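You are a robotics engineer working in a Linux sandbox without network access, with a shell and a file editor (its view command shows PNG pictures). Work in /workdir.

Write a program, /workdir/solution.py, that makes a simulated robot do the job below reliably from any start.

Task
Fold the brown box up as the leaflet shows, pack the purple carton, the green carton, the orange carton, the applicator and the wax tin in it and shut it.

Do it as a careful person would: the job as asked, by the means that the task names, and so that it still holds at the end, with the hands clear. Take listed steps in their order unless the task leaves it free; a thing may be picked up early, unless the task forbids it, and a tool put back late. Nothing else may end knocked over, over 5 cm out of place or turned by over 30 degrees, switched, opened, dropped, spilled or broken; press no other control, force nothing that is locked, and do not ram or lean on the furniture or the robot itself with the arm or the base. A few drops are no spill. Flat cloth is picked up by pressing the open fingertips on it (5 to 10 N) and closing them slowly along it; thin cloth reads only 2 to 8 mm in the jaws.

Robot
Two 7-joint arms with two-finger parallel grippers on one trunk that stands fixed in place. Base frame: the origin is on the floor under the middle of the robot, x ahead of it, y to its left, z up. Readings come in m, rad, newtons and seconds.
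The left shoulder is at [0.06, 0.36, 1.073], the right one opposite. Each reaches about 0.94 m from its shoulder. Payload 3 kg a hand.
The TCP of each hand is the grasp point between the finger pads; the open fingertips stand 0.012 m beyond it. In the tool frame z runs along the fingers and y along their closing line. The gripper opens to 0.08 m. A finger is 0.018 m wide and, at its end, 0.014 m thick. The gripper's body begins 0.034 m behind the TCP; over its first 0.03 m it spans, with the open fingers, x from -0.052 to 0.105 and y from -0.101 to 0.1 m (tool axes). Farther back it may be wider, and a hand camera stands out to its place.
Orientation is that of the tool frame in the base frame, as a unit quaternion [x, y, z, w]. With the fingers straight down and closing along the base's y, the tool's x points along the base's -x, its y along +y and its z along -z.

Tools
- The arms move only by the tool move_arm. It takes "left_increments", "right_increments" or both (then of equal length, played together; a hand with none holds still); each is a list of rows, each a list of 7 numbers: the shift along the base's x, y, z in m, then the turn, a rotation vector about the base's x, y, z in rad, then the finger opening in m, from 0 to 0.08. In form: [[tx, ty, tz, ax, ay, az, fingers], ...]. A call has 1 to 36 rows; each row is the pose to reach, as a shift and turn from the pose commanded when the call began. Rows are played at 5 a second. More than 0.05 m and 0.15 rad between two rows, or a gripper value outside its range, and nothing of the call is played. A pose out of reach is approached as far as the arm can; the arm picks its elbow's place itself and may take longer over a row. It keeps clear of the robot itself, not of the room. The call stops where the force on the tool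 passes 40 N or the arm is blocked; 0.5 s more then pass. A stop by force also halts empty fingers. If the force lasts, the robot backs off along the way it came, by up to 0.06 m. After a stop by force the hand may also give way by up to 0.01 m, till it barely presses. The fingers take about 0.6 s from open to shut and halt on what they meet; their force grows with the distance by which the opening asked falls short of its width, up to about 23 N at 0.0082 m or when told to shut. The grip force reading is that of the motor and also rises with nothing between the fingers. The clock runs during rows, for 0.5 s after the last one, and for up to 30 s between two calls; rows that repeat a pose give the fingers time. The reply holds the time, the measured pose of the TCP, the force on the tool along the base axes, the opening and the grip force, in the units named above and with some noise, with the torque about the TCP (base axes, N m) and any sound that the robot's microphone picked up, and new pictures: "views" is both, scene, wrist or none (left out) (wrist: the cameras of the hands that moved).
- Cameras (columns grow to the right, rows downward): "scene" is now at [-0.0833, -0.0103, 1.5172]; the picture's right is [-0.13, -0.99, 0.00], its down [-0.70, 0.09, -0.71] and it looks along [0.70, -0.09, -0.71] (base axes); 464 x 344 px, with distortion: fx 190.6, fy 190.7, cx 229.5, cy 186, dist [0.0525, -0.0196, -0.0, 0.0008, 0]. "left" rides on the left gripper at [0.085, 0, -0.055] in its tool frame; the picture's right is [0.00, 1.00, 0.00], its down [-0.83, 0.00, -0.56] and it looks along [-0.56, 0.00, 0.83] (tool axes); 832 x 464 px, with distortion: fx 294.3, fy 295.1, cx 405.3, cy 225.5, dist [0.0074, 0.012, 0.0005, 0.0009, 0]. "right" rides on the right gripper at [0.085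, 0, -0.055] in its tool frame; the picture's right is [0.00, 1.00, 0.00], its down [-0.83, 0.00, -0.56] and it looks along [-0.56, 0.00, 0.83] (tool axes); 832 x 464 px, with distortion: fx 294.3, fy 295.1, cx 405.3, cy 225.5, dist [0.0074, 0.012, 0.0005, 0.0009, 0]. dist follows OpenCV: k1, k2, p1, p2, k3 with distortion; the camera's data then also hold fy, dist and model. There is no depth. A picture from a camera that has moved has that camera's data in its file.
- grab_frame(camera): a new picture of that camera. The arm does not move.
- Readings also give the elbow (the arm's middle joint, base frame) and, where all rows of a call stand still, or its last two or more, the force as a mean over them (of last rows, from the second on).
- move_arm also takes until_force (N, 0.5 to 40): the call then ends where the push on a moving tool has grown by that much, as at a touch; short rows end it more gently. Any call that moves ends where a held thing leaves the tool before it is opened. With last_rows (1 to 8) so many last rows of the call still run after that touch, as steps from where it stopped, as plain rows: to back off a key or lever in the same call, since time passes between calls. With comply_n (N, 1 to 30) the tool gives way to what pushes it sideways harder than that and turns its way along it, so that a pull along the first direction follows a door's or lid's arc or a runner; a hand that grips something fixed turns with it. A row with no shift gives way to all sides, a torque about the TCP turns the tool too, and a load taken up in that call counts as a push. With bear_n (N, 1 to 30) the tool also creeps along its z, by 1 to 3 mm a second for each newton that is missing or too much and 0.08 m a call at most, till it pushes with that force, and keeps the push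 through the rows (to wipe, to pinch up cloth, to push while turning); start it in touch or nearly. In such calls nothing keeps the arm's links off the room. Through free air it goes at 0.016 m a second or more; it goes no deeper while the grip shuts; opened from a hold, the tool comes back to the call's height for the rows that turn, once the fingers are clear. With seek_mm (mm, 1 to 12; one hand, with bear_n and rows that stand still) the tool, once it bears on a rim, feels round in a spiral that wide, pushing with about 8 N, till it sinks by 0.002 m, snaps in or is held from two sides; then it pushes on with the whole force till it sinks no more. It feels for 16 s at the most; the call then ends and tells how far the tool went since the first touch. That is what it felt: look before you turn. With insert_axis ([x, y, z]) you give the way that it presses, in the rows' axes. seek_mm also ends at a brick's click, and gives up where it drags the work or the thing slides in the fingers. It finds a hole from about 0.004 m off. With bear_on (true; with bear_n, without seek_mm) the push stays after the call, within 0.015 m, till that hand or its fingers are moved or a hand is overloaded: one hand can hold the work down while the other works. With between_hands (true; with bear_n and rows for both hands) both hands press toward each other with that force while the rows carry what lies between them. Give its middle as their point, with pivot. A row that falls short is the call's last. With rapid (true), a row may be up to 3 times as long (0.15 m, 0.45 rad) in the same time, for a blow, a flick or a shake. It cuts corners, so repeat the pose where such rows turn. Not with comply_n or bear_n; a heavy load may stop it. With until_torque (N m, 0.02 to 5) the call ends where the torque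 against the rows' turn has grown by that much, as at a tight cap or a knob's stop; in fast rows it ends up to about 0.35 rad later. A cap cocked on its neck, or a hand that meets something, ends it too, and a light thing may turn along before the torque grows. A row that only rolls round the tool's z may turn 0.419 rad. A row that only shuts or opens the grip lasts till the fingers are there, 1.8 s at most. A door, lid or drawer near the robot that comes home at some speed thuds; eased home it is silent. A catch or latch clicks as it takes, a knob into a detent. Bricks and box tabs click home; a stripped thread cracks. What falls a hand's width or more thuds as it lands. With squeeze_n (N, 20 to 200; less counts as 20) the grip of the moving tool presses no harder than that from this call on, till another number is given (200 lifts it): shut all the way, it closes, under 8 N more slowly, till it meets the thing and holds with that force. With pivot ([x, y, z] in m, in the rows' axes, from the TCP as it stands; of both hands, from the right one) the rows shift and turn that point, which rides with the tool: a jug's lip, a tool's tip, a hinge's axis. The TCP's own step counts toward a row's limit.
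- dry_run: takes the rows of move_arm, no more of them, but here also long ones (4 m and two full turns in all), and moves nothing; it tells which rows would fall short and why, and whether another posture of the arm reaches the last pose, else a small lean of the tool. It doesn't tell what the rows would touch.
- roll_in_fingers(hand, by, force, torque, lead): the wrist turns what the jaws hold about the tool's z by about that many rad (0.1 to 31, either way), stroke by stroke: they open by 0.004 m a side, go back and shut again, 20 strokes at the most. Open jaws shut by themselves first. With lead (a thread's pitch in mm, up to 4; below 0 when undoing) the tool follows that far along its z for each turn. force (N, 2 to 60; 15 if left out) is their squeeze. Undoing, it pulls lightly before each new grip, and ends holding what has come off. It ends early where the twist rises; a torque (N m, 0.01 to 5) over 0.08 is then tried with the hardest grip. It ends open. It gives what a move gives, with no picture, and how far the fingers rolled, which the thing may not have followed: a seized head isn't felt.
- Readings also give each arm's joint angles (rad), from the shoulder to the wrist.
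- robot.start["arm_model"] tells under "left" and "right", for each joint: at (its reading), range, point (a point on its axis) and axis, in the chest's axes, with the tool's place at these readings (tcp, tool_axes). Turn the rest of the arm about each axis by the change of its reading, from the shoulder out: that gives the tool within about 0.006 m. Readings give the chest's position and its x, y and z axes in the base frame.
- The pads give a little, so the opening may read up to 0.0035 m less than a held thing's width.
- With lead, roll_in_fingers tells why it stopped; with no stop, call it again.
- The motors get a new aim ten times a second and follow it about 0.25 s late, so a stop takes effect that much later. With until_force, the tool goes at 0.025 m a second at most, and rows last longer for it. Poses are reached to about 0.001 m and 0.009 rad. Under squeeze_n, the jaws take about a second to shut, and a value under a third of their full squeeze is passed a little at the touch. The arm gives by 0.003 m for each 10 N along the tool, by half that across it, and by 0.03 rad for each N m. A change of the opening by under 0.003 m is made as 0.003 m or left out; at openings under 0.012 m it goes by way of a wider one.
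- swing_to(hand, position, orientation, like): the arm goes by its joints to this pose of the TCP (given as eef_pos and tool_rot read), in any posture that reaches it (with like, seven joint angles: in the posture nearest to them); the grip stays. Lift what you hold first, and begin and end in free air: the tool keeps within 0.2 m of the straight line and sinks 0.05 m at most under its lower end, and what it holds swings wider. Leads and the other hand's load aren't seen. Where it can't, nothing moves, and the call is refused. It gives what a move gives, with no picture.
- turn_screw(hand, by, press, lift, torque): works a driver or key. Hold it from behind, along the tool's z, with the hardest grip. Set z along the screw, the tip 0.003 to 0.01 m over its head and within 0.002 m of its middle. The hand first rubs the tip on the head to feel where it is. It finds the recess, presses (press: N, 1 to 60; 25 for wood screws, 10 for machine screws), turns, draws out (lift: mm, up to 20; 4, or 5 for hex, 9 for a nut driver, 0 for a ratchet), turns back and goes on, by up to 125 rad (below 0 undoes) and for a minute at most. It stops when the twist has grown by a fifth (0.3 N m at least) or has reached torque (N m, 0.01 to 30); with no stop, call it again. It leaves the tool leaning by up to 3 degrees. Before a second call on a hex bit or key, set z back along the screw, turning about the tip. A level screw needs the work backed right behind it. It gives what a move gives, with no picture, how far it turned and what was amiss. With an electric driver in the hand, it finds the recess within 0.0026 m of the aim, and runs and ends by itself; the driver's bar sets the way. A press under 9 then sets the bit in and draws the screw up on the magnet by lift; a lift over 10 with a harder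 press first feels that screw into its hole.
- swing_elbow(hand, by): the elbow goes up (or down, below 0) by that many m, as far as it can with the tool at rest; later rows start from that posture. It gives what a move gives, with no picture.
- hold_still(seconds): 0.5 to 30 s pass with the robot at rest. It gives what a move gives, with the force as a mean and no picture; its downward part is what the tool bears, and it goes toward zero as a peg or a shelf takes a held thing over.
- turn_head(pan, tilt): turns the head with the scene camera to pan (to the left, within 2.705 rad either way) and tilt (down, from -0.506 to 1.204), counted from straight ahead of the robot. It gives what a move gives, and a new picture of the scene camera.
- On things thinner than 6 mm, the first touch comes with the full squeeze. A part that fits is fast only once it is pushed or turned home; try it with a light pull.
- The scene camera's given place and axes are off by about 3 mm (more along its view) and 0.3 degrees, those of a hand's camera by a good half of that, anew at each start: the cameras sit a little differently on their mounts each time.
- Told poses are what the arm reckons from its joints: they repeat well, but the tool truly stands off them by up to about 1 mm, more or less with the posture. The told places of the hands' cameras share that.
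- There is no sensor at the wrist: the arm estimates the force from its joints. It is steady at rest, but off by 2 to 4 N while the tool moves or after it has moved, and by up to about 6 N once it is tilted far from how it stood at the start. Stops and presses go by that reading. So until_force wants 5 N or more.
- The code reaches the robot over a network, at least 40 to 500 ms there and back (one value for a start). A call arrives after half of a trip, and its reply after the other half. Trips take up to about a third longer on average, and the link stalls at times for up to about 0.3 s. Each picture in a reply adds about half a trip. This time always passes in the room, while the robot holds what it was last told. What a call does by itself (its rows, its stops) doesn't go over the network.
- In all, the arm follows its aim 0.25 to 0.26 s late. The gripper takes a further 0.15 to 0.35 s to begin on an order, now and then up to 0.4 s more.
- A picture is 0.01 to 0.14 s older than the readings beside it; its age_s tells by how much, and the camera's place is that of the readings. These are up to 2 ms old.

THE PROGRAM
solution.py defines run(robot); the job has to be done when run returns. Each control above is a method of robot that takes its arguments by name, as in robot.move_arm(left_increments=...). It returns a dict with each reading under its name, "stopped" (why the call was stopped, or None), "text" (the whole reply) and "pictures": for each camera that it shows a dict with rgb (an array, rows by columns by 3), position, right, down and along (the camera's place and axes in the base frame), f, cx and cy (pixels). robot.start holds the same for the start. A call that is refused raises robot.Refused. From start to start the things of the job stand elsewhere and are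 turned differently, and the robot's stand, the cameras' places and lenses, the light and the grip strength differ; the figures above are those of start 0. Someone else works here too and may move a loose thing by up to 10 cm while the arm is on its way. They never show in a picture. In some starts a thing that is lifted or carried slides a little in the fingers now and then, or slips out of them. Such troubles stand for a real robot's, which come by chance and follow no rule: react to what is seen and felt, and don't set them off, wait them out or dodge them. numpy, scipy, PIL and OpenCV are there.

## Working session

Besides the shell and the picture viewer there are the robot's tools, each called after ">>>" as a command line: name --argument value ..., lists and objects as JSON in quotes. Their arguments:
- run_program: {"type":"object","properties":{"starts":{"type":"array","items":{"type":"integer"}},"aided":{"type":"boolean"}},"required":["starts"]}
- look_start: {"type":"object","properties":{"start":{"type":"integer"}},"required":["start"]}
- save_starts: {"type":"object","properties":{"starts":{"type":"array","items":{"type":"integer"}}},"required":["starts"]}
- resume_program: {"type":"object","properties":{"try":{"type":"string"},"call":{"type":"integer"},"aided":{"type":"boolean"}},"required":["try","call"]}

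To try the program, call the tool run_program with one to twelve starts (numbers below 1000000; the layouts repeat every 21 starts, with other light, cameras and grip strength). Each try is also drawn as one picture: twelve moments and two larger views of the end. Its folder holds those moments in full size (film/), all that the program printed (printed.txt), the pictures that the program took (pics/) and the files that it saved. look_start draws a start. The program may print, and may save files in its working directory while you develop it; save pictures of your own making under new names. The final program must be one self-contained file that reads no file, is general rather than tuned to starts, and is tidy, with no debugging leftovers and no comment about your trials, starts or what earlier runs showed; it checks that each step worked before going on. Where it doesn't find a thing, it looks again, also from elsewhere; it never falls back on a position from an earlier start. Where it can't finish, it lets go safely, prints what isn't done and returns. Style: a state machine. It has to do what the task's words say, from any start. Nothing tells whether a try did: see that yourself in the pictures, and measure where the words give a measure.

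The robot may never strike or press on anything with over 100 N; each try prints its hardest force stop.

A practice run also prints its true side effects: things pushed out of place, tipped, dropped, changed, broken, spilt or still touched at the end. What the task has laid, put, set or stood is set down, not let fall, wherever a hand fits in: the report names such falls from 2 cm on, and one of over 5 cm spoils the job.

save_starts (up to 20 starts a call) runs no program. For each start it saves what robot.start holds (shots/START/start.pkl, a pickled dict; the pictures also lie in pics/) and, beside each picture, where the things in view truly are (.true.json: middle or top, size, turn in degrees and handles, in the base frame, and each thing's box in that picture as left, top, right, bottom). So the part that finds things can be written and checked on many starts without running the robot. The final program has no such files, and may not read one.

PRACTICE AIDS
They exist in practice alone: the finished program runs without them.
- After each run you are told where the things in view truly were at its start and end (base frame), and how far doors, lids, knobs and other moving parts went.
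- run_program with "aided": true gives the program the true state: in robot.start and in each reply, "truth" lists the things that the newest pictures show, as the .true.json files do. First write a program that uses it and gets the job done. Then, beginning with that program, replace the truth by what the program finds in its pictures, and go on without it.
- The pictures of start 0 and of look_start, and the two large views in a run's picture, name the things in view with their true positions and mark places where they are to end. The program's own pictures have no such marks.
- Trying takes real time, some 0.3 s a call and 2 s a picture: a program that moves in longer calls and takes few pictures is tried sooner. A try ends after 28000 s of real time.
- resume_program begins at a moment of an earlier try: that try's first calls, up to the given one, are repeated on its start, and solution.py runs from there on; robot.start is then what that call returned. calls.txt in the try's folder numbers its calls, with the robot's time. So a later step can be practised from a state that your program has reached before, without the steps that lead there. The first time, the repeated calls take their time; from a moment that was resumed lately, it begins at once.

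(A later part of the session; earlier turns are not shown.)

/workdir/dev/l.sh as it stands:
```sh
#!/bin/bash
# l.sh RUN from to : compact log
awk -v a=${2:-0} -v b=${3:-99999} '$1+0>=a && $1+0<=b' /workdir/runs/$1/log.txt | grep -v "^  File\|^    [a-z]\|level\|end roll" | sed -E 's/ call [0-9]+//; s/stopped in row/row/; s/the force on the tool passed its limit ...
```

>>> run_program --starts '[10,11,14,15,16,17]' --aided true

```text
start 10: the program ran to its end; ended at 1885 s after 759 calls; force stops 1, the hardest at 40 N; side effects: none; picture: runs/096_start10/film.png
truly, at the start (base frame, m): brown box middle [0.669, -0.189, 0.741], turned 159.0 degrees; purple carton middle [0.686, 0.147, 0.757], turned -77.0 degrees; brown box inside top [0.668, -0.191, 0.743], turned 159.0 degrees; green carton middle [0.749, 0.161, 0.753], turned -77.0 degrees; orange carton middle [0.812, 0.175, 0.754], turned -77.0 degrees; applicator middle [0.869, 0.189, 0.755], turned -77.0 degrees; wax tin middle [0.932, 0.203, 0.754], turned -77.0 degrees; brown box back wall middle [0.626, -0.299, 0.741], turned to -0.0 degrees (shut 90.0, open 0.0); brown box right back ear middle [0.507, -0.252, 0.741], turned to 0.0 degrees (shut 90.0, open 0.0); brown box right side middle [0.55, -0.142, 0.741], turned to 0.0 degrees (shut 90.0, open 0.0); brown box lid middle [0.584, -0.404, 0.741], turned to -0.0 degrees (shut 90.0, open 0.0); brown box right lid wing middle [0.473, -0.364, 0.741], turned to 0.0 degrees (shut 90.0, open 0.0); brown box left back ear middle [0.745, -0.345, 0.741], turned to 0.0 degrees (shut 90.0, open 0.0); brown box left side middle [0.788, -0.236, 0.741], turned to 0.0 degrees (shut 90.0, open 0.0); blue goods tray middle [0.808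, 0.175, 0.744], turned -77.0 degrees; brown box front wall middle [0.712, -0.079, 0.741], turned to -0.0 degrees (shut 90.0, open 0.0)
truly, at the end (base frame, m): brown box middle [0.642, -0.184, 0.741], turned -175.0 degrees; purple carton middle [0.692, -0.153, 0.756], turned -84.0 degrees; wax tin middle [0.685, -0.226, 0.753], turned -146.0 degrees; teal towel middle [0.698, -0.72, 0.759], its own corners [[0.714, -0.713, 0.741], [0.76, -0.8, 0.741], [0.714, -0.752, 0.791], [0.6, -0.624, 0.741]], 29% lying open; brown box back wall middle [0.65, -0.275, 0.768], turned to 90.5 degrees (shut 90.0, open 0.0)
truly, parts that move: brown box back wall turns from 90 (shut) to 0 (open) degrees: -0 at the start, -1.5 to 90.5 on the way, 90.5 at the end; brown box right back ear turns from 90 (shut) to 0 (open) degrees: 0 at the start, -18 to 150.7 on the way, 90 at the end; brown box right side turns from 90 (shut) to 0 (open) degrees: 0 at the start, 0 to 142.8 on the way, 89.4 at the end; brown box lid turns from 90 (shut) to 0 (open) degrees: -0 at the start, -0.8 to 90.8 on the way, 90.8 at the end; brown box right lid wing turns from 90 (shut) to 0 (open) degrees: 0 at the start, 0 to 100.7 on the way, 88 at the end; brown box left back ear turns from 90 (shut) to 0 (open) degrees: 0 at the start, -12.9 to 145.1 on the way, 90 at the end; brown box left side turns from 90 (shut) to 0 (open) degrees: 0 at the start, 0 to 142.1 on the way, 89.4 at the end; brown box front wall turns from 90 (shut) to 0 (open) degrees: -0 at the start, -0.3 to 90.5 on the way, 89.5 at the end
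END State.DONE 1885.3

start 11: the program ran to its end; ended at 1435 s after 669 calls; force stops 6, the hardest at 40 N; side effects: none; picture: runs/096_start11/film.png
truly, at the start (base frame, m): brown box middle [0.697, -0.196, 0.741], turned 165.0 degrees; purple carton middle [0.591, 0.213, 0.757], turned -102.0 degrees; brown box inside top [0.697, -0.198, 0.743], turned 165.0 degrees; green carton middle [0.654, 0.199, 0.753], turned -102.0 degrees; orange carton middle [0.717, 0.186, 0.754], turned -102.0 degrees; applicator middle [0.775, 0.173, 0.755], turned -102.0 degrees; wax tin middle [0.838, 0.16, 0.754], turned -102.0 degrees; brown box back wall middle [0.666, -0.31, 0.741], turned to -0.0 degrees (shut 90.0, open 0.0); brown box right side middle [0.573, -0.162, 0.741], turned to 0.0 degrees (shut 90.0, open 0.0); brown box right back ear middle [0.543, -0.276, 0.741], turned to 0.0 degrees (shut 90.0, open 0.0); blue goods tray middle [0.713, 0.187, 0.744], turned -102.0 degrees; brown box left side middle [0.821, -0.229, 0.741], turned to 0.0 degrees (shut 90.0, open 0.0); brown box front wall middle [0.728, -0.082, 0.741], turned to -0.0 degrees (shut 90.0, open 0.0); brown box left back ear middle [0.79, -0.343, 0.741], turned to 0.0 degrees (shut 90.0, open 0.0); brown box right front ear middle [0.604, -0.049, 0.741], turned to -0.0 degrees (shut 90.0, open 0.0); brown box wall top middle [0.736, -0.053, 0.741], turned to -0.0 degrees (shut 90.0, open 0.0)
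truly, at the end (base frame, m): brown box middle [0.635, -0.183, 0.742], turned -177.0 degrees; purple carton middle [0.591, 0.213, 0.757], turned -102.0 degrees; brown box inside top [0.635, -0.184, 0.743], turned -177.0 degrees; green carton middle [0.654, 0.199, 0.753], turned -102.0 degrees; orange carton middle [0.717, 0.186, 0.754], turned -102.0 degrees; applicator middle [0.775, 0.173, 0.755], turned -102.0 degrees; wax tin middle [0.838, 0.16, 0.754], turned -102.0 degrees; brown box right lid wing middle [0.536, -0.422, 0.758], turned to 51.5 degrees (shut 90.0, open 0.0); brown box lid flap middle [0.65, -0.495, 0.763], turned to 102.1 degrees (shut 90.0, open 0.0); teal towel middle [0.698, -0.72, 0.759], its own corners [[0.714, -0.713, 0.741], [0.76, -0.8, 0.741], [0.714, -0.752, 0.791], [0.6, -0.624, 0.741]], 29% lying open; brown box lid middle [0.646, -0.414, 0.741], turned to 0.0 degrees (shut 90.0, open 0.0); brown box right back ear middle [0.559, -0.295, 0.768], turned to 44.5 degrees (shut 90.0, open 0.0); brown box back wall middle [0.641, -0.301, 0.742], turned to -0.0 degrees (shut 90.0, open 0.0); brown box left lid wing middle [0.764, -0.412, 0.742], turned to 1.4 degrees (shut 90.0, open 0.0)
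truly, parts that move: brown box back wall turns from 90 (shut) to 0 (open) degrees: -0 at the start, -1.2 to 1.5 on the way, -0 at the end; brown box right side turns from 90 (shut) to 0 (open) degrees: 0 at the start, 0 to 143.3 on the way, 89.2 at the end; brown box right back ear turns from 90 (shut) to 0 (open) degrees: 0 at the start, -19.4 to 96.5 on the way, 44.5 at the end; brown box left side turns from 90 (shut) to 0 (open) degrees: 0 at the start, 0 to 141.4 on the way, 89.2 at the end; brown box front wall turns from 90 (shut) to 0 (open) degrees: -0 at the start, -0.3 to 90.5 on the way, 89.5 at the end; brown box left back ear turns from 90 (shut) to 0 (open) degrees: 0 at the start, -11.4 to 104.6 on the way, 48.4 at the end; brown box right front ear turns from 90 (shut) to 0 (open) degrees: -0 at the start, -19.4 to 139.9 on the way, 89.6 at the end; brown box wall top turns from 90 (shut) to 0 (open) degrees: -0 at the start, -0.1 to 127 on the way, 90.4 at the end
Could not fold the lid's wings (the right hand did not arrive (out of reach)). Not done: fold the lid's wings; raise the back wall; pack the goods; shut the lid.
END State.WINGS 1435.3

start 14: the program ran to its end; ended at 2586 s after 1056 calls; force stops 2, the hardest at 40 N; side effects: none; picture: runs/096_start14/film.png
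truly, at the start (base frame, m): brown box middle [0.697, -0.247, 0.741], turned 157.0 degrees; purple carton middle [0.625, 0.119, 0.757], turned -85.0 degrees; brown box inside top [0.696, -0.249, 0.743], turned 157.0 degrees; green carton middle [0.69, 0.125, 0.753], turned -85.0 degrees; orange carton middle [0.754, 0.131, 0.754], turned -85.0 degrees; applicator middle [0.812, 0.137, 0.755], turned -85.0 degrees; wax tin middle [0.877, 0.143, 0.754], turned -85.0 degrees; brown box right side middle [0.578, -0.198, 0.741], turned to 0.0 degrees (shut 90.0, open 0.0); brown box right back ear middle [0.533, -0.307, 0.741], turned to 0.0 degrees (shut 90.0, open 0.0); brown box right front ear middle [0.624, -0.089, 0.741], turned to -0.0 degrees (shut 90.0, open 0.0); brown box back wall middle [0.651, -0.356, 0.741], turned to -0.0 degrees (shut 90.0, open 0.0); brown box right lid wing middle [0.498, -0.419, 0.741], turned to 0.0 degrees (shut 90.0, open 0.0); brown box front wall middle [0.742, -0.138, 0.741], turned to -0.0 degrees (shut 90.0, open 0.0); blue goods tray middle [0.75, 0.131, 0.744], turned -85.0 degrees; brown box wall top middle [0.754, -0.11, 0.741], turned to -0.0 degrees (shut 90.0, open 0.0); brown box lid middle [0.608, -0.461, 0.741], turned to -0.0 degrees (shut 90.0, open 0.0)
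truly, at the end (base frame, m): wax tin middle [0.684, -0.224, 0.753], turned -170.0 degrees; teal towel middle [0.698, -0.72, 0.759], its own corners [[0.714, -0.713, 0.741], [0.76, -0.8, 0.741], [0.714, -0.752, 0.791], [0.6, -0.624, 0.741]], 29% lying open; brown box back wall middle [0.648, -0.274, 0.768], turned to 90.5 degrees (shut 90.0, open 0.0)
truly, parts that move: brown box right side turns from 90 (shut) to 0 (open) degrees: 0 at the start, 0 to 142.1 on the way, 89.4 at the end; brown box right back ear turns from 90 (shut) to 0 (open) degrees: 0 at the start, -16.2 to 150.5 on the way, 90 at the end; brown box right front ear turns from 90 (shut) to 0 (open) degrees: -0 at the start, -16.3 to 138 on the way, 89.6 at the end; brown box back wall turns from 90 (shut) to 0 (open) degrees: -0 at the start, -1.8 to 90.5 on the way, 90.5 at the end; brown box right lid wing turns from 90 (shut) to 0 (open) degrees: 0 at the start, 0 to 99.8 on the way, 88 at the end; brown box front wall turns from 90 (shut) to 0 (open) degrees: -0 at the start, -0.2 to 90.7 on the way, 89.6 at the end; brown box wall top turns from 90 (shut) to 0 (open) degrees: -0 at the start, -3.7 to 81.3 on the way, 80.2 at the end; brown box lid turns from 90 (shut) to 0 (open) degrees: -0 at the start, -0.8 to 90.7 on the way, 90.7 at the end
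END State.DONE 2586.4

start 15: the program ran to its end; ended at 1919 s after 818 calls; force stops 1, the hardest at 40 N; side effects: none; picture: runs/096_start15/film.png
truly, at the start (base frame, m): brown box middle [0.701, -0.225, 0.741], turned 178.0 degrees; purple carton middle [0.589, 0.064, 0.757], turned -84.0 degrees; brown box inside top [0.7, -0.227, 0.743], turned 178.0 degrees; green carton middle [0.653, 0.07, 0.753], turned -84.0 degrees; orange carton middle [0.717, 0.077, 0.754], turned -84.0 degrees; applicator middle [0.776, 0.083, 0.755], turned -84.0 degrees; wax tin middle [0.84, 0.09, 0.754], turned -84.0 degrees; brown box right back ear middle [0.568, -0.337, 0.741], turned to 0.0 degrees (shut 90.0, open 0.0); brown box right side middle [0.572, -0.219, 0.741], turned to 0.0 degrees (shut 90.0, open 0.0); brown box back wall middle [0.696, -0.343, 0.741], turned to -0.0 degrees (shut 90.0, open 0.0); brown box right lid wing middle [0.573, -0.454, 0.741], turned to 0.0 degrees (shut 90.0, open 0.0); brown box lid middle [0.691, -0.456, 0.741], turned to 0.0 degrees (shut 90.0, open 0.0); blue goods tray middle [0.713, 0.077, 0.744], turned -84.0 degrees; brown box right front ear middle [0.578, -0.102, 0.741], turned to -0.0 degrees (shut 90.0, open 0.0); brown box front wall middle [0.706, -0.107, 0.741], turned to -0.0 degrees (shut 90.0, open 0.0); brown box left back ear middle [0.824, -0.348, 0.741], turned to 0.0 degrees (shut 90.0, open 0.0)
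truly, at the end (base frame, m): brown box middle [0.608, -0.19, 0.742], turned -177.0 degrees; purple carton middle [0.601, -0.037, 0.757], turned -70.0 degrees; brown box inside top [0.608, -0.191, 0.743], turned -177.0 degrees; green carton middle [0.656, 0.008, 0.753], turned -71.0 degrees; orange carton middle [0.716, 0.03, 0.754], turned -71.0 degrees; applicator middle [0.772, 0.05, 0.755], turned -71.0 degrees; wax tin middle [0.833, 0.072, 0.754], turned -71.0 degrees; brown box lid flap middle [0.627, -0.529, 0.742], turned to 0.2 degrees (shut 90.0, open 0.0); brown box right lid wing middle [0.503, -0.431, 0.742], turned to 0.0 degrees (shut 90.0, open 0.0); brown box lid middle [0.621, -0.421, 0.741], turned to 0.0 degrees (shut 90.0, open 0.0); teal towel middle [0.698, -0.77, 0.759], its own corners [[0.714, -0.762, 0.741], [0.76, -0.849, 0.741], [0.715, -0.802, 0.791], [0.6, -0.673, 0.741]], 29% lying open; brown box right back ear middle [0.53, -0.304, 0.77], turned to 44.1 degrees (shut 90.0, open 0.0); brown box left lid wing middle [0.738, -0.418, 0.742], turned to 0.1 degrees (shut 90.0, open 0.0); brown box back wall middle [0.614, -0.308, 0.741], turned to 0.1 degrees (shut 90.0, open 0.0); brown box left back ear middle [0.697, -0.293, 0.77], turned to 47.9 degrees (shut 90.0, open 0.0)
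truly, parts that move: brown box right back ear turns from 90 (shut) to 0 (open) degrees: 0 at the start, -18.5 to 96.2 on the way, 44.1 at the end; brown box right side turns from 90 (shut) to 0 (open) degrees: 0 at the start, 0 to 143 on the way, 83.6 at the end; brown box back wall turns from 90 (shut) to 0 (open) degrees: -0 at the start, -0.8 to 3.9 on the way, 0.1 at the end; brown box right lid wing turns from 90 (shut) to 0 (open) degrees: 0 at the start, 0 to 0 on the way, 0 at the end; brown box lid turns from 90 (shut) to 0 (open) degrees: 0 at the start, -0.2 to 0.1 on the way, 0 at the end; brown box right front ear turns from 90 (shut) to 0 (open) degrees: -0 at the start, -18.6 to 139.4 on the way, 83.1 at the end; brown box front wall turns from 90 (shut) to 0 (open) degrees: -0 at the start, -0.2 to 90.5 on the way, 55.2 at the end; brown box left back ear turns from 90 (shut) to 0 (open) degrees: 0 at the start, -9.4 to 104.2 on the way, 47.9 at the end
Could not lock the front wall with its tabs. Not done: lock the front wall with its tabs; fold the lid's flap; fold the lid's wings; raise the back wall; pack the goods; shut the lid.
END State.LOCK 1919.1

start 16: the program ran to its end; ended at 1938 s after 755 calls; force stops 1, the hardest at 40 N; side effects: none; picture: runs/096_start16/film.png
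truly, at the start (base frame, m): brown box middle [0.71, -0.213, 0.741], turned 158.0 degrees; purple carton middle [0.591, 0.09, 0.757], turned -82.0 degrees; brown box inside top [0.71, -0.214, 0.743], turned 158.0 degrees; green carton middle [0.655, 0.098, 0.753], turned -82.0 degrees; orange carton middle [0.719, 0.107, 0.754], turned -82.0 degrees; applicator middle [0.777, 0.115, 0.755], turned -82.0 degrees; wax tin middle [0.842, 0.123, 0.754], turned -82.0 degrees; brown box right back ear middle [0.548, -0.274, 0.741], turned to 0.0 degrees (shut 90.0, open 0.0); brown box right side middle [0.591, -0.165, 0.741], turned to 0.0 degrees (shut 90.0, open 0.0); blue goods tray middle [0.715, 0.106, 0.744], turned -82.0 degrees; brown box right lid wing middle [0.514, -0.387, 0.741], turned to 0.0 degrees (shut 90.0, open 0.0); brown box back wall middle [0.666, -0.323, 0.741], turned to -0.0 degrees (shut 90.0, open 0.0); brown box right front ear middle [0.635, -0.056, 0.741], turned to -0.0 degrees (shut 90.0, open 0.0); brown box lid middle [0.624, -0.427, 0.741], turned to 0.0 degrees (shut 90.0, open 0.0); brown box front wall middle [0.754, -0.103, 0.741], turned to -0.0 degrees (shut 90.0, open 0.0); brown box wall top middle [0.766, -0.075, 0.741], turned to -0.0 degrees (shut 90.0, open 0.0)
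truly, at the end (base frame, m): brown box middle [0.638, -0.188, 0.741], turned -177.0 degrees; wax tin middle [0.681, -0.232, 0.753], turned -4.0 degrees; teal towel middle [0.698, -0.72, 0.759], its own corners [[0.714, -0.713, 0.741], [0.76, -0.8, 0.741], [0.714, -0.752, 0.791], [0.6, -0.624, 0.741]], 29% lying open; brown box back wall middle [0.643, -0.279, 0.768], turned to 90.5 degrees (shut 90.0, open 0.0)
truly, parts that move: brown box right back ear turns from 90 (shut) to 0 (open) degrees: 0 at the start, -18.2 to 150.9 on the way, 90 at the end; brown box right side turns from 90 (shut) to 0 (open) degrees: 0 at the start, 0 to 142.9 on the way, 89.5 at the end; brown box right lid wing turns from 90 (shut) to 0 (open) degrees: 0 at the start, 0 to 100.7 on the way, 88 at the end; brown box back wall turns from 90 (shut) to 0 (open) degrees: -0 at the start, -0.6 to 90.5 on the way, 90.5 at the end; brown box right front ear turns from 90 (shut) to 0 (open) degrees: -0 at the start, -18.3 to 140.6 on the way, 89.6 at the end; brown box lid turns from 90 (shut) to 0 (open) degrees: 0 at the start, -0.8 to 90.6 on the way, 90.6 at the end; brown box front wall turns from 90 (shut) to 0 (open) degrees: -0 at the start, -0.2 to 90.5 on the way, 89.5 at the end; brown box wall top turns from 90 (shut) to 0 (open) degrees: -0 at the start, -0.1 to 135.2 on the way, 91.2 at the end
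END State.DONE 1937.9

start 17: the program ran to its end; ended at 2533 s after 1087 calls; force stops 3, the hardest at 40 N; side effects: none; picture: runs/096_start17/film.png
truly, at the start (base frame, m): brown box middle [0.667, -0.159, 0.741], turned 168.0 degrees; purple carton middle [0.587, 0.13, 0.757], turned -92.0 degrees; brown box inside top [0.667, -0.16, 0.743], turned 168.0 degrees; green carton middle [0.652, 0.127, 0.753], turned -92.0 degrees; orange carton middle [0.716, 0.125, 0.754], turned -92.0 degrees; applicator middle [0.775, 0.122, 0.755], turned -92.0 degrees; wax tin middle [0.84, 0.12, 0.754], turned -92.0 degrees; brown box right back ear middle [0.517, -0.246, 0.741], turned to 0.0 degrees (shut 90.0, open 0.0); brown box right side middle [0.542, -0.131, 0.741], turned to -0.0 degrees (shut 90.0, open 0.0); brown box back wall middle [0.642, -0.274, 0.741], turned to -0.0 degrees (shut 90.0, open 0.0); brown box right lid wing middle [0.502, -0.363, 0.741], turned to 0.0 degrees (shut 90.0, open 0.0); brown box lid middle [0.618, -0.384, 0.741], turned to 0.0 degrees (shut 90.0, open 0.0); brown box right front ear middle [0.568, -0.016, 0.741], turned to -0.0 degrees (shut 90.0, open 0.0); blue goods tray middle [0.712, 0.125, 0.744], turned -92.0 degrees; brown box front wall middle [0.693, -0.043, 0.741], turned to -0.0 degrees (shut 90.0, open 0.0); brown box left back ear middle [0.767, -0.301, 0.741], turned to 0.0 degrees (shut 90.0, open 0.0)
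truly, at the end (base frame, m): brown box middle [0.641, -0.183, 0.741], turned -174.0 degrees; wax tin middle [0.686, -0.224, 0.753], turned -10.0 degrees; teal towel middle [0.698, -0.72, 0.759], its own corners [[0.714, -0.713, 0.741], [0.76, -0.8, 0.741], [0.714, -0.752, 0.791], [0.6, -0.624, 0.741]], 29% lying open; brown box back wall middle [0.65, -0.274, 0.768], turned to 90.5 degrees (shut 90.0, open 0.0); blue goods tray middle [0.712, 0.125, 0.744], turned -92.0 degrees
truly, parts that move: brown box right back ear turns from 90 (shut) to 0 (open) degrees: 0 at the start, -19.5 to 149 on the way, 90 at the end; brown box right side turns from 90 (shut) to 0 (open) degrees: -0 at the start, -0 to 143.3 on the way, 89.5 at the end; brown box back wall turns from 90 (shut) to 0 (open) degrees: -0 at the start, -2.5 to 90.5 on the way, 90.5 at the end; brown box right lid wing turns from 90 (shut) to 0 (open) degrees: 0 at the start, 0 to 95.7 on the way, 88 at the end; brown box lid turns from 90 (shut) to 0 (open) degrees: 0 at the start, -0.9 to 91 on the way, 91 at the end; brown box right front ear turns from 90 (shut) to 0 (open) degrees: -0 at the start, -19.5 to 140.3 on the way, 89.6 at the end; brown box front wall turns from 90 (shut) to 0 (open) degrees: -0 at the start, -0.7 to 90.6 on the way, 89.6 at the end; brown box left back ear turns from 90 (shut) to 0 (open) degrees: 0 at the start, -12.8 to 146.7 on the way, 90 at the end
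END State.DONE 2532.7
```

```bash
cd /workdir
python3 dev/strokes.py 47 096; dev/l.sh 096_start11 | grep -v " moved" | tail -42 | cut -c1-260
```

```text
096_start10 carry 7 | RS: p19 | LS: p18 b32 | WT: p11 p14 b24 b38!21 t66 | FL: p18 o102 | RW: b0 t0 b50 | LW: p7 p22 b37 t52
096_start11 carry 6 | RS: p0!8 p9 p26 | LS: p18 b29 | WT: p7 p10 b19 b26 b65 | FL: p18 o71!3 o102 | RW: b0 t0 b14!12 b36
096_start14 carry 7 | RS: p19 b33 | LS: p18 b33 | WT: p15 b15 b28 p28 b28 p29 b29 p31 b31 p31 b31 b77 | FL: p19 o102 | RW: b0 b0 t0 b50 | LW: p8 p25 b52
096_start15 carry 2 | RS: p20 | LS: p20!4 | WT: p15 b28 b79
096_start16 carry 5 | RS: p8 p26 | LS: p10 b29!16 | WT: p13 b13 b26 b77 | FL: p18 o102 | RW: b0 t0 b50 | LW: p5 p23 b52
096_start17 carry 5 | RS: p19 b31!14 | LS: p0!8 p19 | WT: p14 b24 b35 t70 | FL: p19 p21 o102 | RW: b0 b0 b0 t0 b9!13 b48 | LW: p20 b44 t52 t52
 1376 short right [ 0.48 -0.6 1. ] by 0.009 0.43 stretch 0.422 F [-0. -1. -0.] ['park', 'park', 'must', 'move'] [0.511, 0.173, -1.101, 2.08, -2.875, -0.567, 0.787]
 1378 short right [ 0.716 -0.41 0.907] by 0.298 0.35 stretch 0.569 F [-1. -1. 0.] ['view_from', 'travel', 'must', 'move'] [0.517, 0.195, -1.089, 2.068, -2.857, -0.567, 0.796]
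 1378 lost SETBACK the right hand did not arrive (out of reach)
 1380 short right [ 0.48 -0.6 1. ] by 0.013 0.43 stretch 0.422 F [-0. -0. -1.] ['<lambda>', 'park', 'park', 'move'] [0.511, 0.183, -1.096, 2.075, -2.864, -0.567, 0.787]
 1382 short right [ 0.48 -0.6 1. ] by 0.009 0.43 stretch 0.422 F [-1. -0. -0.] ['park', 'park', 'must', 'move'] [0.513, 0.175, -1.103, 2.08, -2.873, -0.567, 0.785]
 1385 short right [ 0.716 -0.41 0.907] by 0.299 0.34 stretch 0.569 F [-1. -1. -0.] ['view_from', 'travel', 'must', 'move'] [0.524, 0.206, -1.096, 2.061, -2.864, -0.572, 0.805]
 1385 lost SETBACK the right hand did not arrive (out of reach)
 1386 short right [ 0.48 -0.6 1. ] by 0.014 0.43 stretch 0.422 F [-0. -0. -0.] ['<lambda>', 'park', 'park', 'move'] [0.531, 0.192, -1.108, 2.072, -2.876, -0.571, 0.803]
 1388 short right [ 0.48 -0.6 1. ] by 0.009 0.43 stretch 0.422 F [-0. 0. 0.] ['park', 'park', 'must', 'move'] [0.541, 0.185, -1.129, 2.077, -2.876, -0.571, 0.794]
 1390 short right [ 0.716 -0.41 0.907] by 0.298 0.34 stretch 0.569 F [-1. -0. 1.] ['view_from', 'travel', 'must', 'move'] [0.539, 0.209, -1.115, 2.063, -2.857, -0.574, 0.798]
 1390 lost SETBACK the right hand did not arrive (out of reach)
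 1392 short right [ 0.48 -0.6 1. ] by 0.014 0.43 stretch 0.422 F [-0. 0. 0.] ['<lambda>', 'park', 'park', 'move'] [0.543, 0.195, -1.124, 2.072, -2.868, -0.571, 0.794]
 1394 short right [ 0.48 -0.6 1. ] by 0.010 0.43 stretch 0.422 F [-1. 1. 0.] ['park', 'park', 'must', 'move'] [0.541, 0.188, -1.129, 2.075, -2.873, -0.571, 0.789]
 1396 short right [ 0.716 -0.41 0.907] by 0.299 0.34 stretch 0.569 F [-1. -1. -0.] ['view_from', 'travel', 'must', 'move'] [0.545, 0.208, -1.119, 2.066, -2.857, -0.572, 0.798]
 1396 lost SETBACK the right hand did not arrive (out of reach)
 1398 short right [ 0.48 -0.6 1. ] by 0.013 0.43 stretch 0.422 F [-1. -1. -1.] ['<lambda>', 'park', 'park', 'move'] [0.539, 0.197, -1.124, 2.07, -2.862, -0.572, 0.787]
 1400 short right [ 0.48 -0.6 1. ] by 0.009 0.43 stretch 0.422 F [-1. -0. -1.] ['park', 'park', 'must', 'move'] [0.541, 0.188, -1.131, 2.075, -2.869, -0.572, 0.785]
 1402 short right [ 0.716 -0.41 0.907] by 0.298 0.34 stretch 0.569 F [-2. -0. -2.] ['view_from', 'travel', 'must', 'move'] [0.545, 0.211, -1.119, 2.063, -2.854, -0.574, 0.794]
 1402 lost SETBACK the right hand did not arrive (out of reach)
 1404 short right [ 0.48 -0.6 1. ] by 0.013 0.43 stretch 0.422 F [-1. -0. -2.] ['<lambda>', 'park', 'park', 'move'] [0.545, 0.197, -1.127, 2.073, -2.864, -0.571, 0.789]
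 1406 short right [ 0.48 -0.6 1. ] by 0.010 0.43 stretch 0.422 F [-1. 0. -1.] ['park', 'park', 'must', 'move'] [0.545, 0.188, -1.134, 2.077, -2.869, -0.571, 0.785]
 1408 short right [ 0.716 -0.41 0.907] by 0.298 0.34 stretch 0.569 F [-1. 0. -1.] ['view_from', 'travel', 'must', 'move'] [0.545, 0.211, -1.121, 2.065, -2.85, -0.572, 0.791]
 1408 lost SETBACK the right hand did not arrive (out of reach)
 1410 short right [ 0.48 -0.6 1. ] by 0.014 0.43 stretch 0.422 F [-1. -0. -2.] ['<lambda>', 'park', 'park', 'move'] [0.543, 0.201, -1.127, 2.072, -2.857, -0.572, 0.784]
 1412 short right [ 0.48 -0.6 1. ] by 0.010 0.43 stretch 0.422 F [-1. -0. 0.] ['park', 'park', 'must', 'move'] [0.546, 0.19, -1.136, 2.075, -2.868, -0.572, 0.784]
 1414 short right [ 0.716 -0.41 0.907] by 0.298 0.34 stretch 0.569 F [-1. -0. -1.] ['view_from', 'travel', 'must', 'move'] [0.55, 0.211, -1.126, 2.066, -2.85, -0.572, 0.792]
 1414 lost SETBACK the right hand did not arrive (out of reach)
 1415 short right [ 0.48 -0.6 1. ] by 0.013 0.43 stretch 0.422 F [-1. 0. -1.] ['<lambda>', 'park', 'park', 'move'] [0.548, 0.199, -1.133, 2.072, -2.861, -0.572, 0.785]
 1418 short right [ 0.48 -0.6 1. ] by 0.009 0.43 stretch 0.422 F [ 0. -0. -0.] ['park', 'park', 'must', 'move'] [0.546, 0.19, -1.138, 2.079, -2.866, -0.571, 0.78]
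 1420 short right [ 0.716 -0.41 0.907] by 0.298 0.34 stretch 0.569 F [ 0. -0. -1.] ['view_from', 'travel', 'must', 'move'] [0.552, 0.211, -1.127, 2.066, -2.848, -0.574, 0.791]
 1420 lost SETBACK the right hand did not arrive (out of reach)
 1421 short right [ 0.48 -0.6 1. ] by 0.013 0.43 stretch 0.422 F [ 0. -1. -0.] ['<lambda>', 'park', 'park', 'move'] [0.557, 0.202, -1.141, 2.072, -2.861, -0.572, 0.796]
 1424 short right [ 0.48 -0.6 1. ] by 0.009 0.43 stretch 0.422 F [ 1. -1. -0.] ['park', 'park', 'must', 'move'] [0.557, 0.194, -1.147, 2.075, -2.866, -0.572, 0.792]
 1426 short right [ 0.716 -0.41 0.907] by 0.298 0.34 stretch 0.569 F [-0. 1. -2.] ['view_from', 'travel', 'must', 'move'] [0.56, 0.215, -1.136, 2.066, -2.85, -0.572, 0.801]
 1426 lost SETBACK the right hand did not arrive (out of reach)
 1427 short right [ 0.48 -0.6 1. ] by 0.013 0.43 stretch 0.422 F [-0. 0. -2.] ['<lambda>', 'park', 'park', 'move'] [0.555, 0.204, -1.141, 2.072, -2.855, -0.572, 0.792]
 1429 short right [ 0.48 -0.6 1. ] by 0.009 0.43 stretch 0.422 F [ 1. 1. -1.] ['park', 'park', 'must', 'move'] [0.557, 0.195, -1.148, 2.075, -2.862, -0.572, 0.789]
 1432 short right [ 0.716 -0.41 0.907] by 0.297 0.34 stretch 0.569 F [-0. 0. -0.] ['view_from', 'travel', 'must', 'move'] [0.562, 0.218, -1.136, 2.065, -2.847, -0.574, 0.799]
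 1432 lost SETBACK the right hand did not arrive (out of reach)
 1433 short right [ 0.48 -0.6 1. ] by 0.013 0.43 stretch 0.422 F [ 0. 0. -1.] ['<lambda>', 'park', 'park', 'move'] [0.559, 0.204, -1.145, 2.072, -2.855, -0.572, 0.789]
 1435 short right [ 0.48 -0.6 1. ] by 0.009 0.43 stretch 0.422 F [-1. -0. -2.] ['park', 'park', 'must', 'move'] [0.56, 0.194, -1.154, 2.077, -2.864, -0.571, 0.789]
 1435 END State.WINGS
```

```bash
cd /workdir && dev/l.sh 096_start15 | grep -v " moved [^b]" | cut -c1-240 | sed -n '1,400p' | awk 'NR<=2 || $1>560' | head -120
```

```text
 45 parked right [-2.16 0.78 1.78 2.31 -0.84 1.19 -1.49]
 567 bend fold 14 w 58.5 |  (0.617,-0.242,+1.4) WT=11 IW=17 E:WT+14 E:IW-17
 596 bend fold 25 w 58.5
 616 STOP row 2 (right hand): the held thing left the tool; the commanded  |  (0.618,-0.272,+1.4) WT=21 IW=58 E:WT-27 E:IW+26
 628 carry |  (0.630,-0.204,-0.0) E:WT-27 E:IW+26
 663 pull_front
 697 NOBOX (0.631,-0.202,+0.1) FW=32 WT=17 IW=36 RS=84 RBE=46 LS=82 LBE=48 E:FW+3 E:WT-11 E:IW+48
 721 NOBOX (0.631,-0.202,+0.1) E:FW+5 E:WT-22 E:IW+48
 721 lost SETBACK the box is not found
 754 NOBOX (0.631,-0.202,+0.1) E:FW+3 E:WT-8 E:IW+48 |  (0.631,-0.202,+0.1) E:WT-25 E:IW+26
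 777 roll_front
 804 STOP row 2 (left hand): the held thing left the tool; the commanded p
 814 pinched (0.629,-0.202,-0.0) FW=90 WT=58 IW=121 RS=88 RFE=90 RBE=44 LS=84 LFE=90 0 [ 0. 2. -1.] [-1. 1. 0.]
 817 pressed (0.630,-0.203,-0.0) WT=60 0 [ 0. 2. -1.] [-8. 6. 25.]
 821 eased (0.632,-0.201,+0.2) IW=113 1 [ 0. 2. -1.] [-2. 2. 20.]
 823 STOP row 2 (left hand): the held thing left the tool; the commanded p
 825 pinched (0.630,-0.202,+0.0) IW=121 0 [ 0. 2. -1.] [-0. -0. 2.]
 828 pressed (0.630,-0.203,+0.3) 0 [ 0. 2. -1.] [-6. 6. 24.]
 832 eased (0.631,-0.202,-0.1) WT=69 IW=106 0 [ 0. 2. -1.] [-6. 4. 26.]
 836 pinched (0.631,-0.203,+0.2) IW=111 0 [ 0. 2. -1.] [-2. -0. 8.]
 838 pressed (0.632,-0.203,+0.4) 0 [ 0. 2. -1.] [-5. 3. 24.]
 842 eased (0.632,-0.203,+0.3) 0 [ 0. 2. -1.] [-6. 3. 24.]
 846 pinched (0.631,-0.203,+0.1) 0 [ 0. 2. -1.] [ 1. -2. 8.]
 849 pressed (0.631,-0.202,+0.3) 0 [ 0. 2. -1.] [-7. 4. 23.]
 852 eased (0.631,-0.203,+0.2) 0 [ 0. 2. -1.] [-8. 6. 28.]
 856 pinched (0.631,-0.202,+0.0) 0 [ 0. 2. -1.] [ 1. -1. 8.]
 859 pressed (0.631,-0.202,+0.1) 0 [ 0. 2. -1.] [-8. 7. 26.]
 863 eased (0.631,-0.203,+0.3) 0 [ 0. 2. -1.] [-7. 5. 27.]
 866 pinched (0.631,-0.202,+0.0) 0 [ 0. 2. -1.] [-1. 1. 8.]
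 869 pressed (0.631,-0.202,+0.2) 0 [ 0. 2. -1.] [-7. 6. 24.]
 873 eased (0.632,-0.203,+0.3) IW=107 0 [ 0. 2. -1.] [-8. 5. 26.] |  (0.630,-0.198,+0.3) FW=52 WT=39 IW=72 RS=84 RFE=82 LS=82 LFE=82 E:WT-13 E:IW+12 E:RFE+8 E:LFE+8
 894 roll_front
 926 pinched (0.628,-0.199,+0.2) FW=90 WT=60 IW=120 RS=88 RFE=90 LFE=90 0 [ 0. 2. -0.] [ 0. 1. -0.]
 929 pressed (0.630,-0.200,+0.3) WT=62 IW=117 0 [ 0. 2. -0.] [-6. 4. 24.]
 933 eased (0.630,-0.201,+0.1) WT=69 IW=104 0 [ 0. 2. -0.] [-6. 3. 26.]
 937 pinched (0.630,-0.200,+0.3) IW=110 0 [ 0. 2. -0.] [-1. 1. 7.]
 940 pressed (0.630,-0.200,+0.5) 0 [ 0. 2. -0.] [-7. 6. 24.]
 943 eased (0.630,-0.200,+0.5) 0 [ 0. 2. -0.] [-9. 6. 27.]
 947 pinched (0.629,-0.200,+0.2) 0 [ 0. 2. -0.] [ 0. -0. 7.]
 950 pressed (0.630,-0.200,+0.4) 0 [ 0. 2. -0.] [-8. 6. 23.]
 954 eased (0.630,-0.200,+0.3) 0 [ 1. 2. -0.] [-7. 6. 27.]
 957 pinched (0.629,-0.199,+0.3) 0 [ 1. 2. -0.] [-0. 0. 8.]
 960 pressed (0.629,-0.199,+0.3) 0 [ 0. 2. -0.] [-7. 7. 25.]
 964 eased (0.630,-0.200,+0.3) 0 [ 0. 2. -0.] [-7. 6. 26.]
 968 pinched (0.630,-0.199,+0.3) 0 [ 0. 2. -0.] [1. 0. 7.]
 971 pressed (0.630,-0.200,+0.5) 0 [ 0. 2. -0.] [-6. 5. 22.]
 975 eased (0.630,-0.200,+0.2) IW=108 0 [ 0. 2. -0.] [-6. 4. 27.]
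 978 pinched (0.630,-0.199,+0.4) IW=111 0 [ 0. 2. -0.] [-1. 1. 8.]
 981 pressed (0.630,-0.199,+0.3) 0 [ 0. 2. -0.] [-6. 4. 23.]
 985 eased (0.630,-0.200,+0.2) 0 [ 0. 2. -0.] [-5. 4. 26.] |  (0.628,-0.196,+0.8) FW=52 WT=40 IW=72 RS=84 RFE=82 LFE=82 E:WT-18 E:IW+18 E:RFE+8 E:LFE+8
 1007 roll_front
 1032 STOP row 24 (left hand): the held thing left the tool; the commanded 
 1040 pinched (0.627,-0.197,+0.9) FW=90 WT=60 IW=120 RS=88 RFE=90 LS=84 LFE=90 0 [ 0. 1. -2.] [-1. 0. -0.]
 1043 pressed (0.627,-0.197,+0.8) WT=63 IW=117 0 [ 0. 1. -2.] [-5. 7. 24.]
 1047 eased (0.627,-0.198,+0.8) WT=70 IW=104 0 [ 0. 1. -2.] [-5. 2. 27.]
 1050 pinched (0.628,-0.197,+1.1) IW=111 0 [ 0. 1. -2.] [-2. 0. 8.]
 1053 pressed (0.628,-0.197,+1.1) 0 [ 0. 1. -2.] [-6. 6. 25.]
 1057 eased (0.628,-0.197,+1.1) 0 [ 0. 1. -2.] [-8. 6. 27.]
 1061 pinched (0.628,-0.197,+1.1) 0 [ 0. 1. -2.] [-0. 0. 7.]
 1064 pressed (0.628,-0.197,+1.1) 0 [ 0. 1. -2.] [-6. 6. 24.]
 1067 eased (0.628,-0.197,+1.1) 0 [ 0. 1. -2.] [-7. 5. 26.]
 1071 pinched (0.628,-0.197,+1.2) 0 [ 0. 1. -2.] [-0. -1. 5.]
 1074 pressed (0.628,-0.197,+1.1) 0 [ 0. 1. -2.] [-8. 6. 25.]
 1078 eased (0.628,-0.197,+1.3) 0 [ 0. 1. -2.] [-7. 5. 26.]
 1082 pinched (0.627,-0.197,+1.0) 0 [ 0. 1. -2.] [-1. 1. 9.]
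 1085 pressed (0.627,-0.197,+1.1) 0 [ 0. 1. -2.] [-7. 6. 26.]
 1088 eased (0.628,-0.197,+1.1) IW=109 0 [ 0. 1. -2.] [-7. 5. 26.]
 1092 pinched (0.627,-0.197,+0.9) 0 [ 0. 1. -2.] [-2. 1. 9.]
 1095 pressed (0.628,-0.197,+1.1) 0 [ 0. 1. -2.] [-8. 6. 24.]
 1099 eased (0.628,-0.197,+1.1) 0 [ 0. 1. -2.] [-6. 4. 25.] |  (0.627,-0.198,+1.5) FW=52 WT=40 IW=72 RS=84 RFE=82 LS=83 LFE=83 E:WT-13 E:IW+11 E:RFE+8 E:LFE+8
 1122 roll_front
 1153 pinched (0.625,-0.198,+1.4) FW=90 WT=60 IW=120 RS=88 RFE=90 LFE=90 0 [1. 2. 0.] [-1. 0. 0.]
 1156 pressed (0.627,-0.200,+1.4) WT=63 IW=117 0 [1. 2. 0.] [-5. 4. 23.]
 1160 eased (0.627,-0.201,+1.4) WT=70 IW=103 0 [ 1. 2. -0.] [-4. 2. 26.]
 1164 pinched (0.626,-0.200,+1.7) IW=111 0 [1. 2. 0.] [-0. 2. 9.]
 1167 pressed (0.627,-0.200,+1.7) 0 [1. 2. 0.] [-6. 6. 25.]
 1170 eased (0.627,-0.200,+1.7) IW=109 0 [1. 2. 0.] [-7. 4. 25.]
 1174 pinched (0.626,-0.199,+1.4) 0 [1. 2. 0.] [-0. -0. 8.]
 1177 pressed (0.626,-0.199,+1.4) IW=110 0 [1. 2. 0.] [-7. 6. 24.]
 1181 eased (0.627,-0.200,+1.6) 0 [1. 2. 0.] [-6. 5. 28.]
 1185 pinched (0.626,-0.199,+1.6) 0 [1. 2. 0.] [ 0. 1. 10.]
 1188 pressed (0.627,-0.200,+1.7) 0 [1. 2. 0.] [-5. 6. 24.]
 1191 eased (0.627,-0.200,+1.7) IW=107 0 [1. 2. 0.] [-5. 3. 26.]
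 1195 pinched (0.626,-0.199,+1.7) IW=111 0 [1. 2. 0.] [ 0. -0. 6.]
 1198 pressed (0.627,-0.199,+1.7) 0 [1. 2. 0.] [-7. 6. 23.]
 1202 eased (0.627,-0.199,+1.7) 0 [1. 2. 0.] [-6. 3. 25.]
 1206 pinched (0.626,-0.199,+1.6) 0 [1. 2. 0.] [ 1. -1. 7.]
 1208 pressed (0.627,-0.199,+1.6) 0 [1. 2. 0.] [-7. 6. 24.]
 1212 eased (0.627,-0.200,+1.7) 0 [1. 2. 0.] [-5. 2. 26.]
 1229 moved blue goods tray [0.713, 0.075, 0.744] -> [0.71, 0.057, 0.744] -78.0 0 |  (0.624,-0.198,+2.1) FW=52 WT=40 IW=72 RS=84 RFE=82 LFE=83 E:WT-13 E:IW+12 E:RFE+8 E:LFE+8
 1234 roll_front
 1266 pinched (0.622,-0.198,+2.2) FW=90 WT=60 IW=119 RS=88 RFE=90 LFE=90 0 [-1. 2. -3.] [-1. 1. 1.]
 1269 pressed (0.623,-0.199,+2.2) 0 [-1. 2. -3.] [-4. 4. 22.]
 1273 eased (0.623,-0.199,+2.1) WT=69 IW=105 0 [-1. 2. -3.] [-6. 5. 26.]
 1277 pinched (0.622,-0.199,+2.2) IW=110 0 [-1. 2. -3.] [ 1. -0. 6.]
 1280 pressed (0.622,-0.199,+2.2) 0 [-1. 2. -3.] [-6. 6. 22.]
 1283 eased (0.623,-0.200,+2.2) 0 [-1. 2. -3.] [-5. 3. 25.]
 1287 pinched (0.622,-0.199,+2.2) 0 [-1. 2. -3.] [-1. 1. 9.]
 1290 pressed (0.623,-0.199,+2.2) 0 [-1. 2. -3.] [-7. 6. 24.]
 1294 eased (0.623,-0.200,+2.3) IW=109 0 [-1. 2. -3.] [-6. 5. 26.]
 1298 pinched (0.622,-0.199,+2.2) IW=111 0 [-1. 2. -3.] [-2. 0. 6.]
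 1301 pressed (0.622,-0.199,+2.2) 0 [-1. 2. -3.] [-8. 6. 25.]
 1304 eased (0.623,-0.199,+2.2) 0 [-1. 2. -3.] [-9. 6. 26.]
 1308 pinched (0.622,-0.198,+2.2) 0 [-1. 2. -3.] [-1. 0. 6.]
 1311 pressed (0.622,-0.199,+2.2) 0 [-1. 2. -3.] [-6. 7. 24.]
 1315 eased (0.623,-0.199,+2.2) IW=104 0 [-1. 2. -3.] [-8. 4. 26.]
 1318 pinched (0.623,-0.199,+2.2) IW=110 0 [-1. 2. -3.] [-1. 1. 9.]
 1321 pressed (0.623,-0.199,+2.2) 0 [-1. 2. -3.] [-7. 7. 26.]
 1325 eased (0.623,-0.199,+2.2) 0 [-1. 2. -3.] [-5. 5. 26.]
 1342 moved blue goods tray [0.71, 0.057, 0.744] -> [0.709, 0.039, 0.744] -73.0 0 |  (0.620,-0.195,+2.4) FW=52 WT=39 IW=72 RS=84 RFE=82 LFE=82 E:WT-18 E:IW+18 E:RFE+8 E:LFE+8
 1346 roll_front
 1371 STOP row 24 (left hand): the held thing left the tool; the commanded 
 1380 pinched (0.619,-0.196,+2.2) FW=90 WT=60 IW=119 RS=88 RFE=90 LFE=90 0 [ 0. 2. -2.] [-2. 0. 1.]
 1382 pressed (0.620,-0.197,+2.2) 0 [ 0. 2. -2.] [-3. 5. 24.]
 1387 eased (0.620,-0.197,+2.2) WT=70 IW=104 0 [ 0. 2. -2.] [-6. 3. 27.]
 1389 STOP row 2 (left hand): the held thing left the tool; the commanded p
 1391 pinched (0.620,-0.197,+2.2) WT=63 IW=116 0 [ 0. 2. -1.] [0. 0. 6.]
 1394 pressed (0.621,-0.198,+2.2) 0 [ 0. 2. -1.] [-6. 5. 24.]
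 1398 eased (0.621,-0.198,+2.2) WT=70 IW=104 0 [ 0. 2. -1.] [-4. 3. 25.]
```

```bash
cd /workdir && for s in 10 11 14 15 16 17; do echo "== $s"; dev/l.sh 096_start$s | grep -v " moved [^b]" | awk '/w 58.5/{p=1} p{print} /roll_front/{if(p) exit}' | cut -c1-200; done
```

```text
== 10
 513 pry fold 0 w 58.5 |  (0.629,-0.194,+1.0) WT=11
 550 pry fold 10 w 58.5 |  (0.628,-0.200,+1.4) WT=14
 576 bend fold 13 w 58.5 |  (0.627,-0.204,+1.6) WT=24
 602 bend fold 23 w 58.5
 616 STOP row 21 (right hand): 40N |  (0.627,-0.220,+1.6) WT=38
 629 carry |  (0.632,-0.190,+0.3)
 648 turn_up fold 39 w 58.5
 668 turned (0.632,-0.195,+0.0) FW=5 WT=114 IW=9 0 [ 1. 0. -1.] [ 0. -1. -1.] |  (0.632,-0.189,+0.3) FW=1 WT=65 IW=1 E:WT+3
 692 pull_front |  (0.633,-0.186,+0.6) FW=31 WT=52 IW=-1 RS=83 RBE=46 LS=83 LBE=50
 723 roll_front
== 11
 588 pry fold 0 w 58.5 |  (0.624,-0.194,+0.4) WT=7
 623 pry fold 6 w 58.5 |  (0.622,-0.200,+0.6) WT=10
 650 bend fold 9 w 58.5 |  (0.621,-0.204,+0.9) WT=19
 675 bend fold 18 w 58.5 |  (0.620,-0.210,+1.3) WT=26
 701 carry |  (0.628,-0.190,+0.0)
 722 bend fold 26 w 58.5 |  (0.628,-0.202,+0.3) WT=65
 752 carry |  (0.628,-0.190,-0.0)
 783 pull_front |  (0.629,-0.187,+0.4) FW=32 WT=50 RS=84 RBE=46 LS=82 LBE=50
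 816 roll_front
== 14
 569 pry fold -1 w 58.5 |  (0.628,-0.193,+0.5) WT=2 IW=13 E:WT+10 E:IW-13
 614 bend fold 12 w 58.5 |  (0.627,-0.196,+0.8) E:WT+10 E:IW-14
 642 bend fold 13 w 58.5 |  (0.627,-0.198,+0.9) WT=6 IW=22 E:IW-22
 669 pry fold 8 w 58.5 |  (0.626,-0.201,+1.1) E:IW-23
 697 bend fold 6 w 58.5 |  (0.624,-0.202,+1.3) E:IW-23
 724 pry fold 8 w 58.5 |  (0.623,-0.205,+1.7) WT=7 E:IW-23
 753 bend fold 5 w 58.5 |  (0.622,-0.207,+1.9) E:IW-23
 780 pry fold 5 w 58.5 |  (0.622,-0.212,+2.2) IW=24 E:WT-5 E:IW-24
 808 carry |  (0.631,-0.192,-0.2) E:IW-24
 828 bend fold 4 w 58.5 |  (0.630,-0.194,-0.0) E:IW-24
 855 pry fold 6 w 58.5 |  (0.629,-0.198,-0.0) E:WT-4 E:IW-24
 883 bend fold 4 w 58.5 |  (0.628,-0.200,+0.4) E:WT+16 E:IW-24
 910 bend fold 23 w 58.5 |  (0.628,-0.205,+0.6) WT=10 IW=67 E:WT-8 E:IW+8
 939 carry |  (0.630,-0.191,-0.5) E:WT-8 E:IW+8
 971 pull_front |  (0.632,-0.191,-0.4) FW=31 WT=7 IW=48 RBE=48 LS=82 LBE=52 E:WT-14 E:IW+17
 1002 roll_front
== 15
 522 pry fold 0 w 58.5 |  (0.617,-0.239,+1.1) WT=6 IW=9 E:WT+8 E:IW-9
 567 bend fold 14 w 58.5 |  (0.617,-0.242,+1.4) WT=11 IW=17 E:WT+14 E:IW-17
 596 bend fold 25 w 58.5
 616 STOP row 2 (right hand): the held thing left the tool; the commanded  |  (0.618,-0.272,+1.4) WT=21 IW=58 E:WT-27 E:IW+26
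 628 carry |  (0.630,-0.204,-0.0) E:WT-27 E:IW+26
 663 pull_front
 697 NOBOX (0.631,-0.202,+0.1) FW=32 WT=17 IW=36 RS=84 RBE=46 LS=82 LBE=48 E:FW+3 E:WT-11 E:IW+48
 721 NOBOX (0.631,-0.202,+0.1) E:FW+5 E:WT-22 E:IW+48
 721 lost SETBACK the box is not found
 754 NOBOX (0.631,-0.202,+0.1) E:FW+3 E:WT-8 E:IW+48 |  (0.631,-0.202,+0.1) E:WT-25 E:IW+26
 777 roll_front
== 16
 560 pry fold 0 w 58.5 |  (0.625,-0.214,+0.6) WT=10 IW=3
 600 bend fold 12 w 58.5 |  (0.623,-0.218,+0.5)
 626 bend fold 13 w 58.5 |  (0.623,-0.226,+0.9) WT=21 IW=5 E:WT+4
 654 bend fold 25 w 58.5 |  (0.622,-0.231,+1.0) WT=70 IW=7 E:WT+6 E:IW-7
 684 carry |  (0.628,-0.189,+0.2) E:IW-7
 715 pull_front |  (0.628,-0.186,+0.5) FW=34 WT=48 IW=4 RS=84 RBE=43 LS=82 LBE=46 E:WT+5
 745 roll_front
== 17
 560 pry fold 0 w 58.5 |  (0.627,-0.195,+1.1) WT=3 IW=11 E:WT+9 E:IW-11
 604 bend fold 12 w 58.5 |  (0.625,-0.197,+1.2) IW=21 E:WT+16 E:IW-21
 630 bend fold 20 w 58.5 |  (0.625,-0.201,+1.5) WT=6 IW=29 E:WT-4
 655 turn_up fold 36 w 58.5
 675 turned (0.626,-0.211,+1.9) FW=2 WT=15 IW=110 0 [-2. -2. 0.] [ 0. 3. -0.] |  (0.624,-0.205,+1.3) FW=1 WT=7 IW=63 E:WT+28 E:IW-29
 688 carry |  (0.630,-0.190,-0.0) E:WT+28 E:IW-29
 719 pull_front |  (0.631,-0.192,+0.2) FW=32 WT=4 IW=45 RS=84 RBE=50 LS=83 LBE=55 E:WT+10 E:IW-11
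 749 roll_front
```

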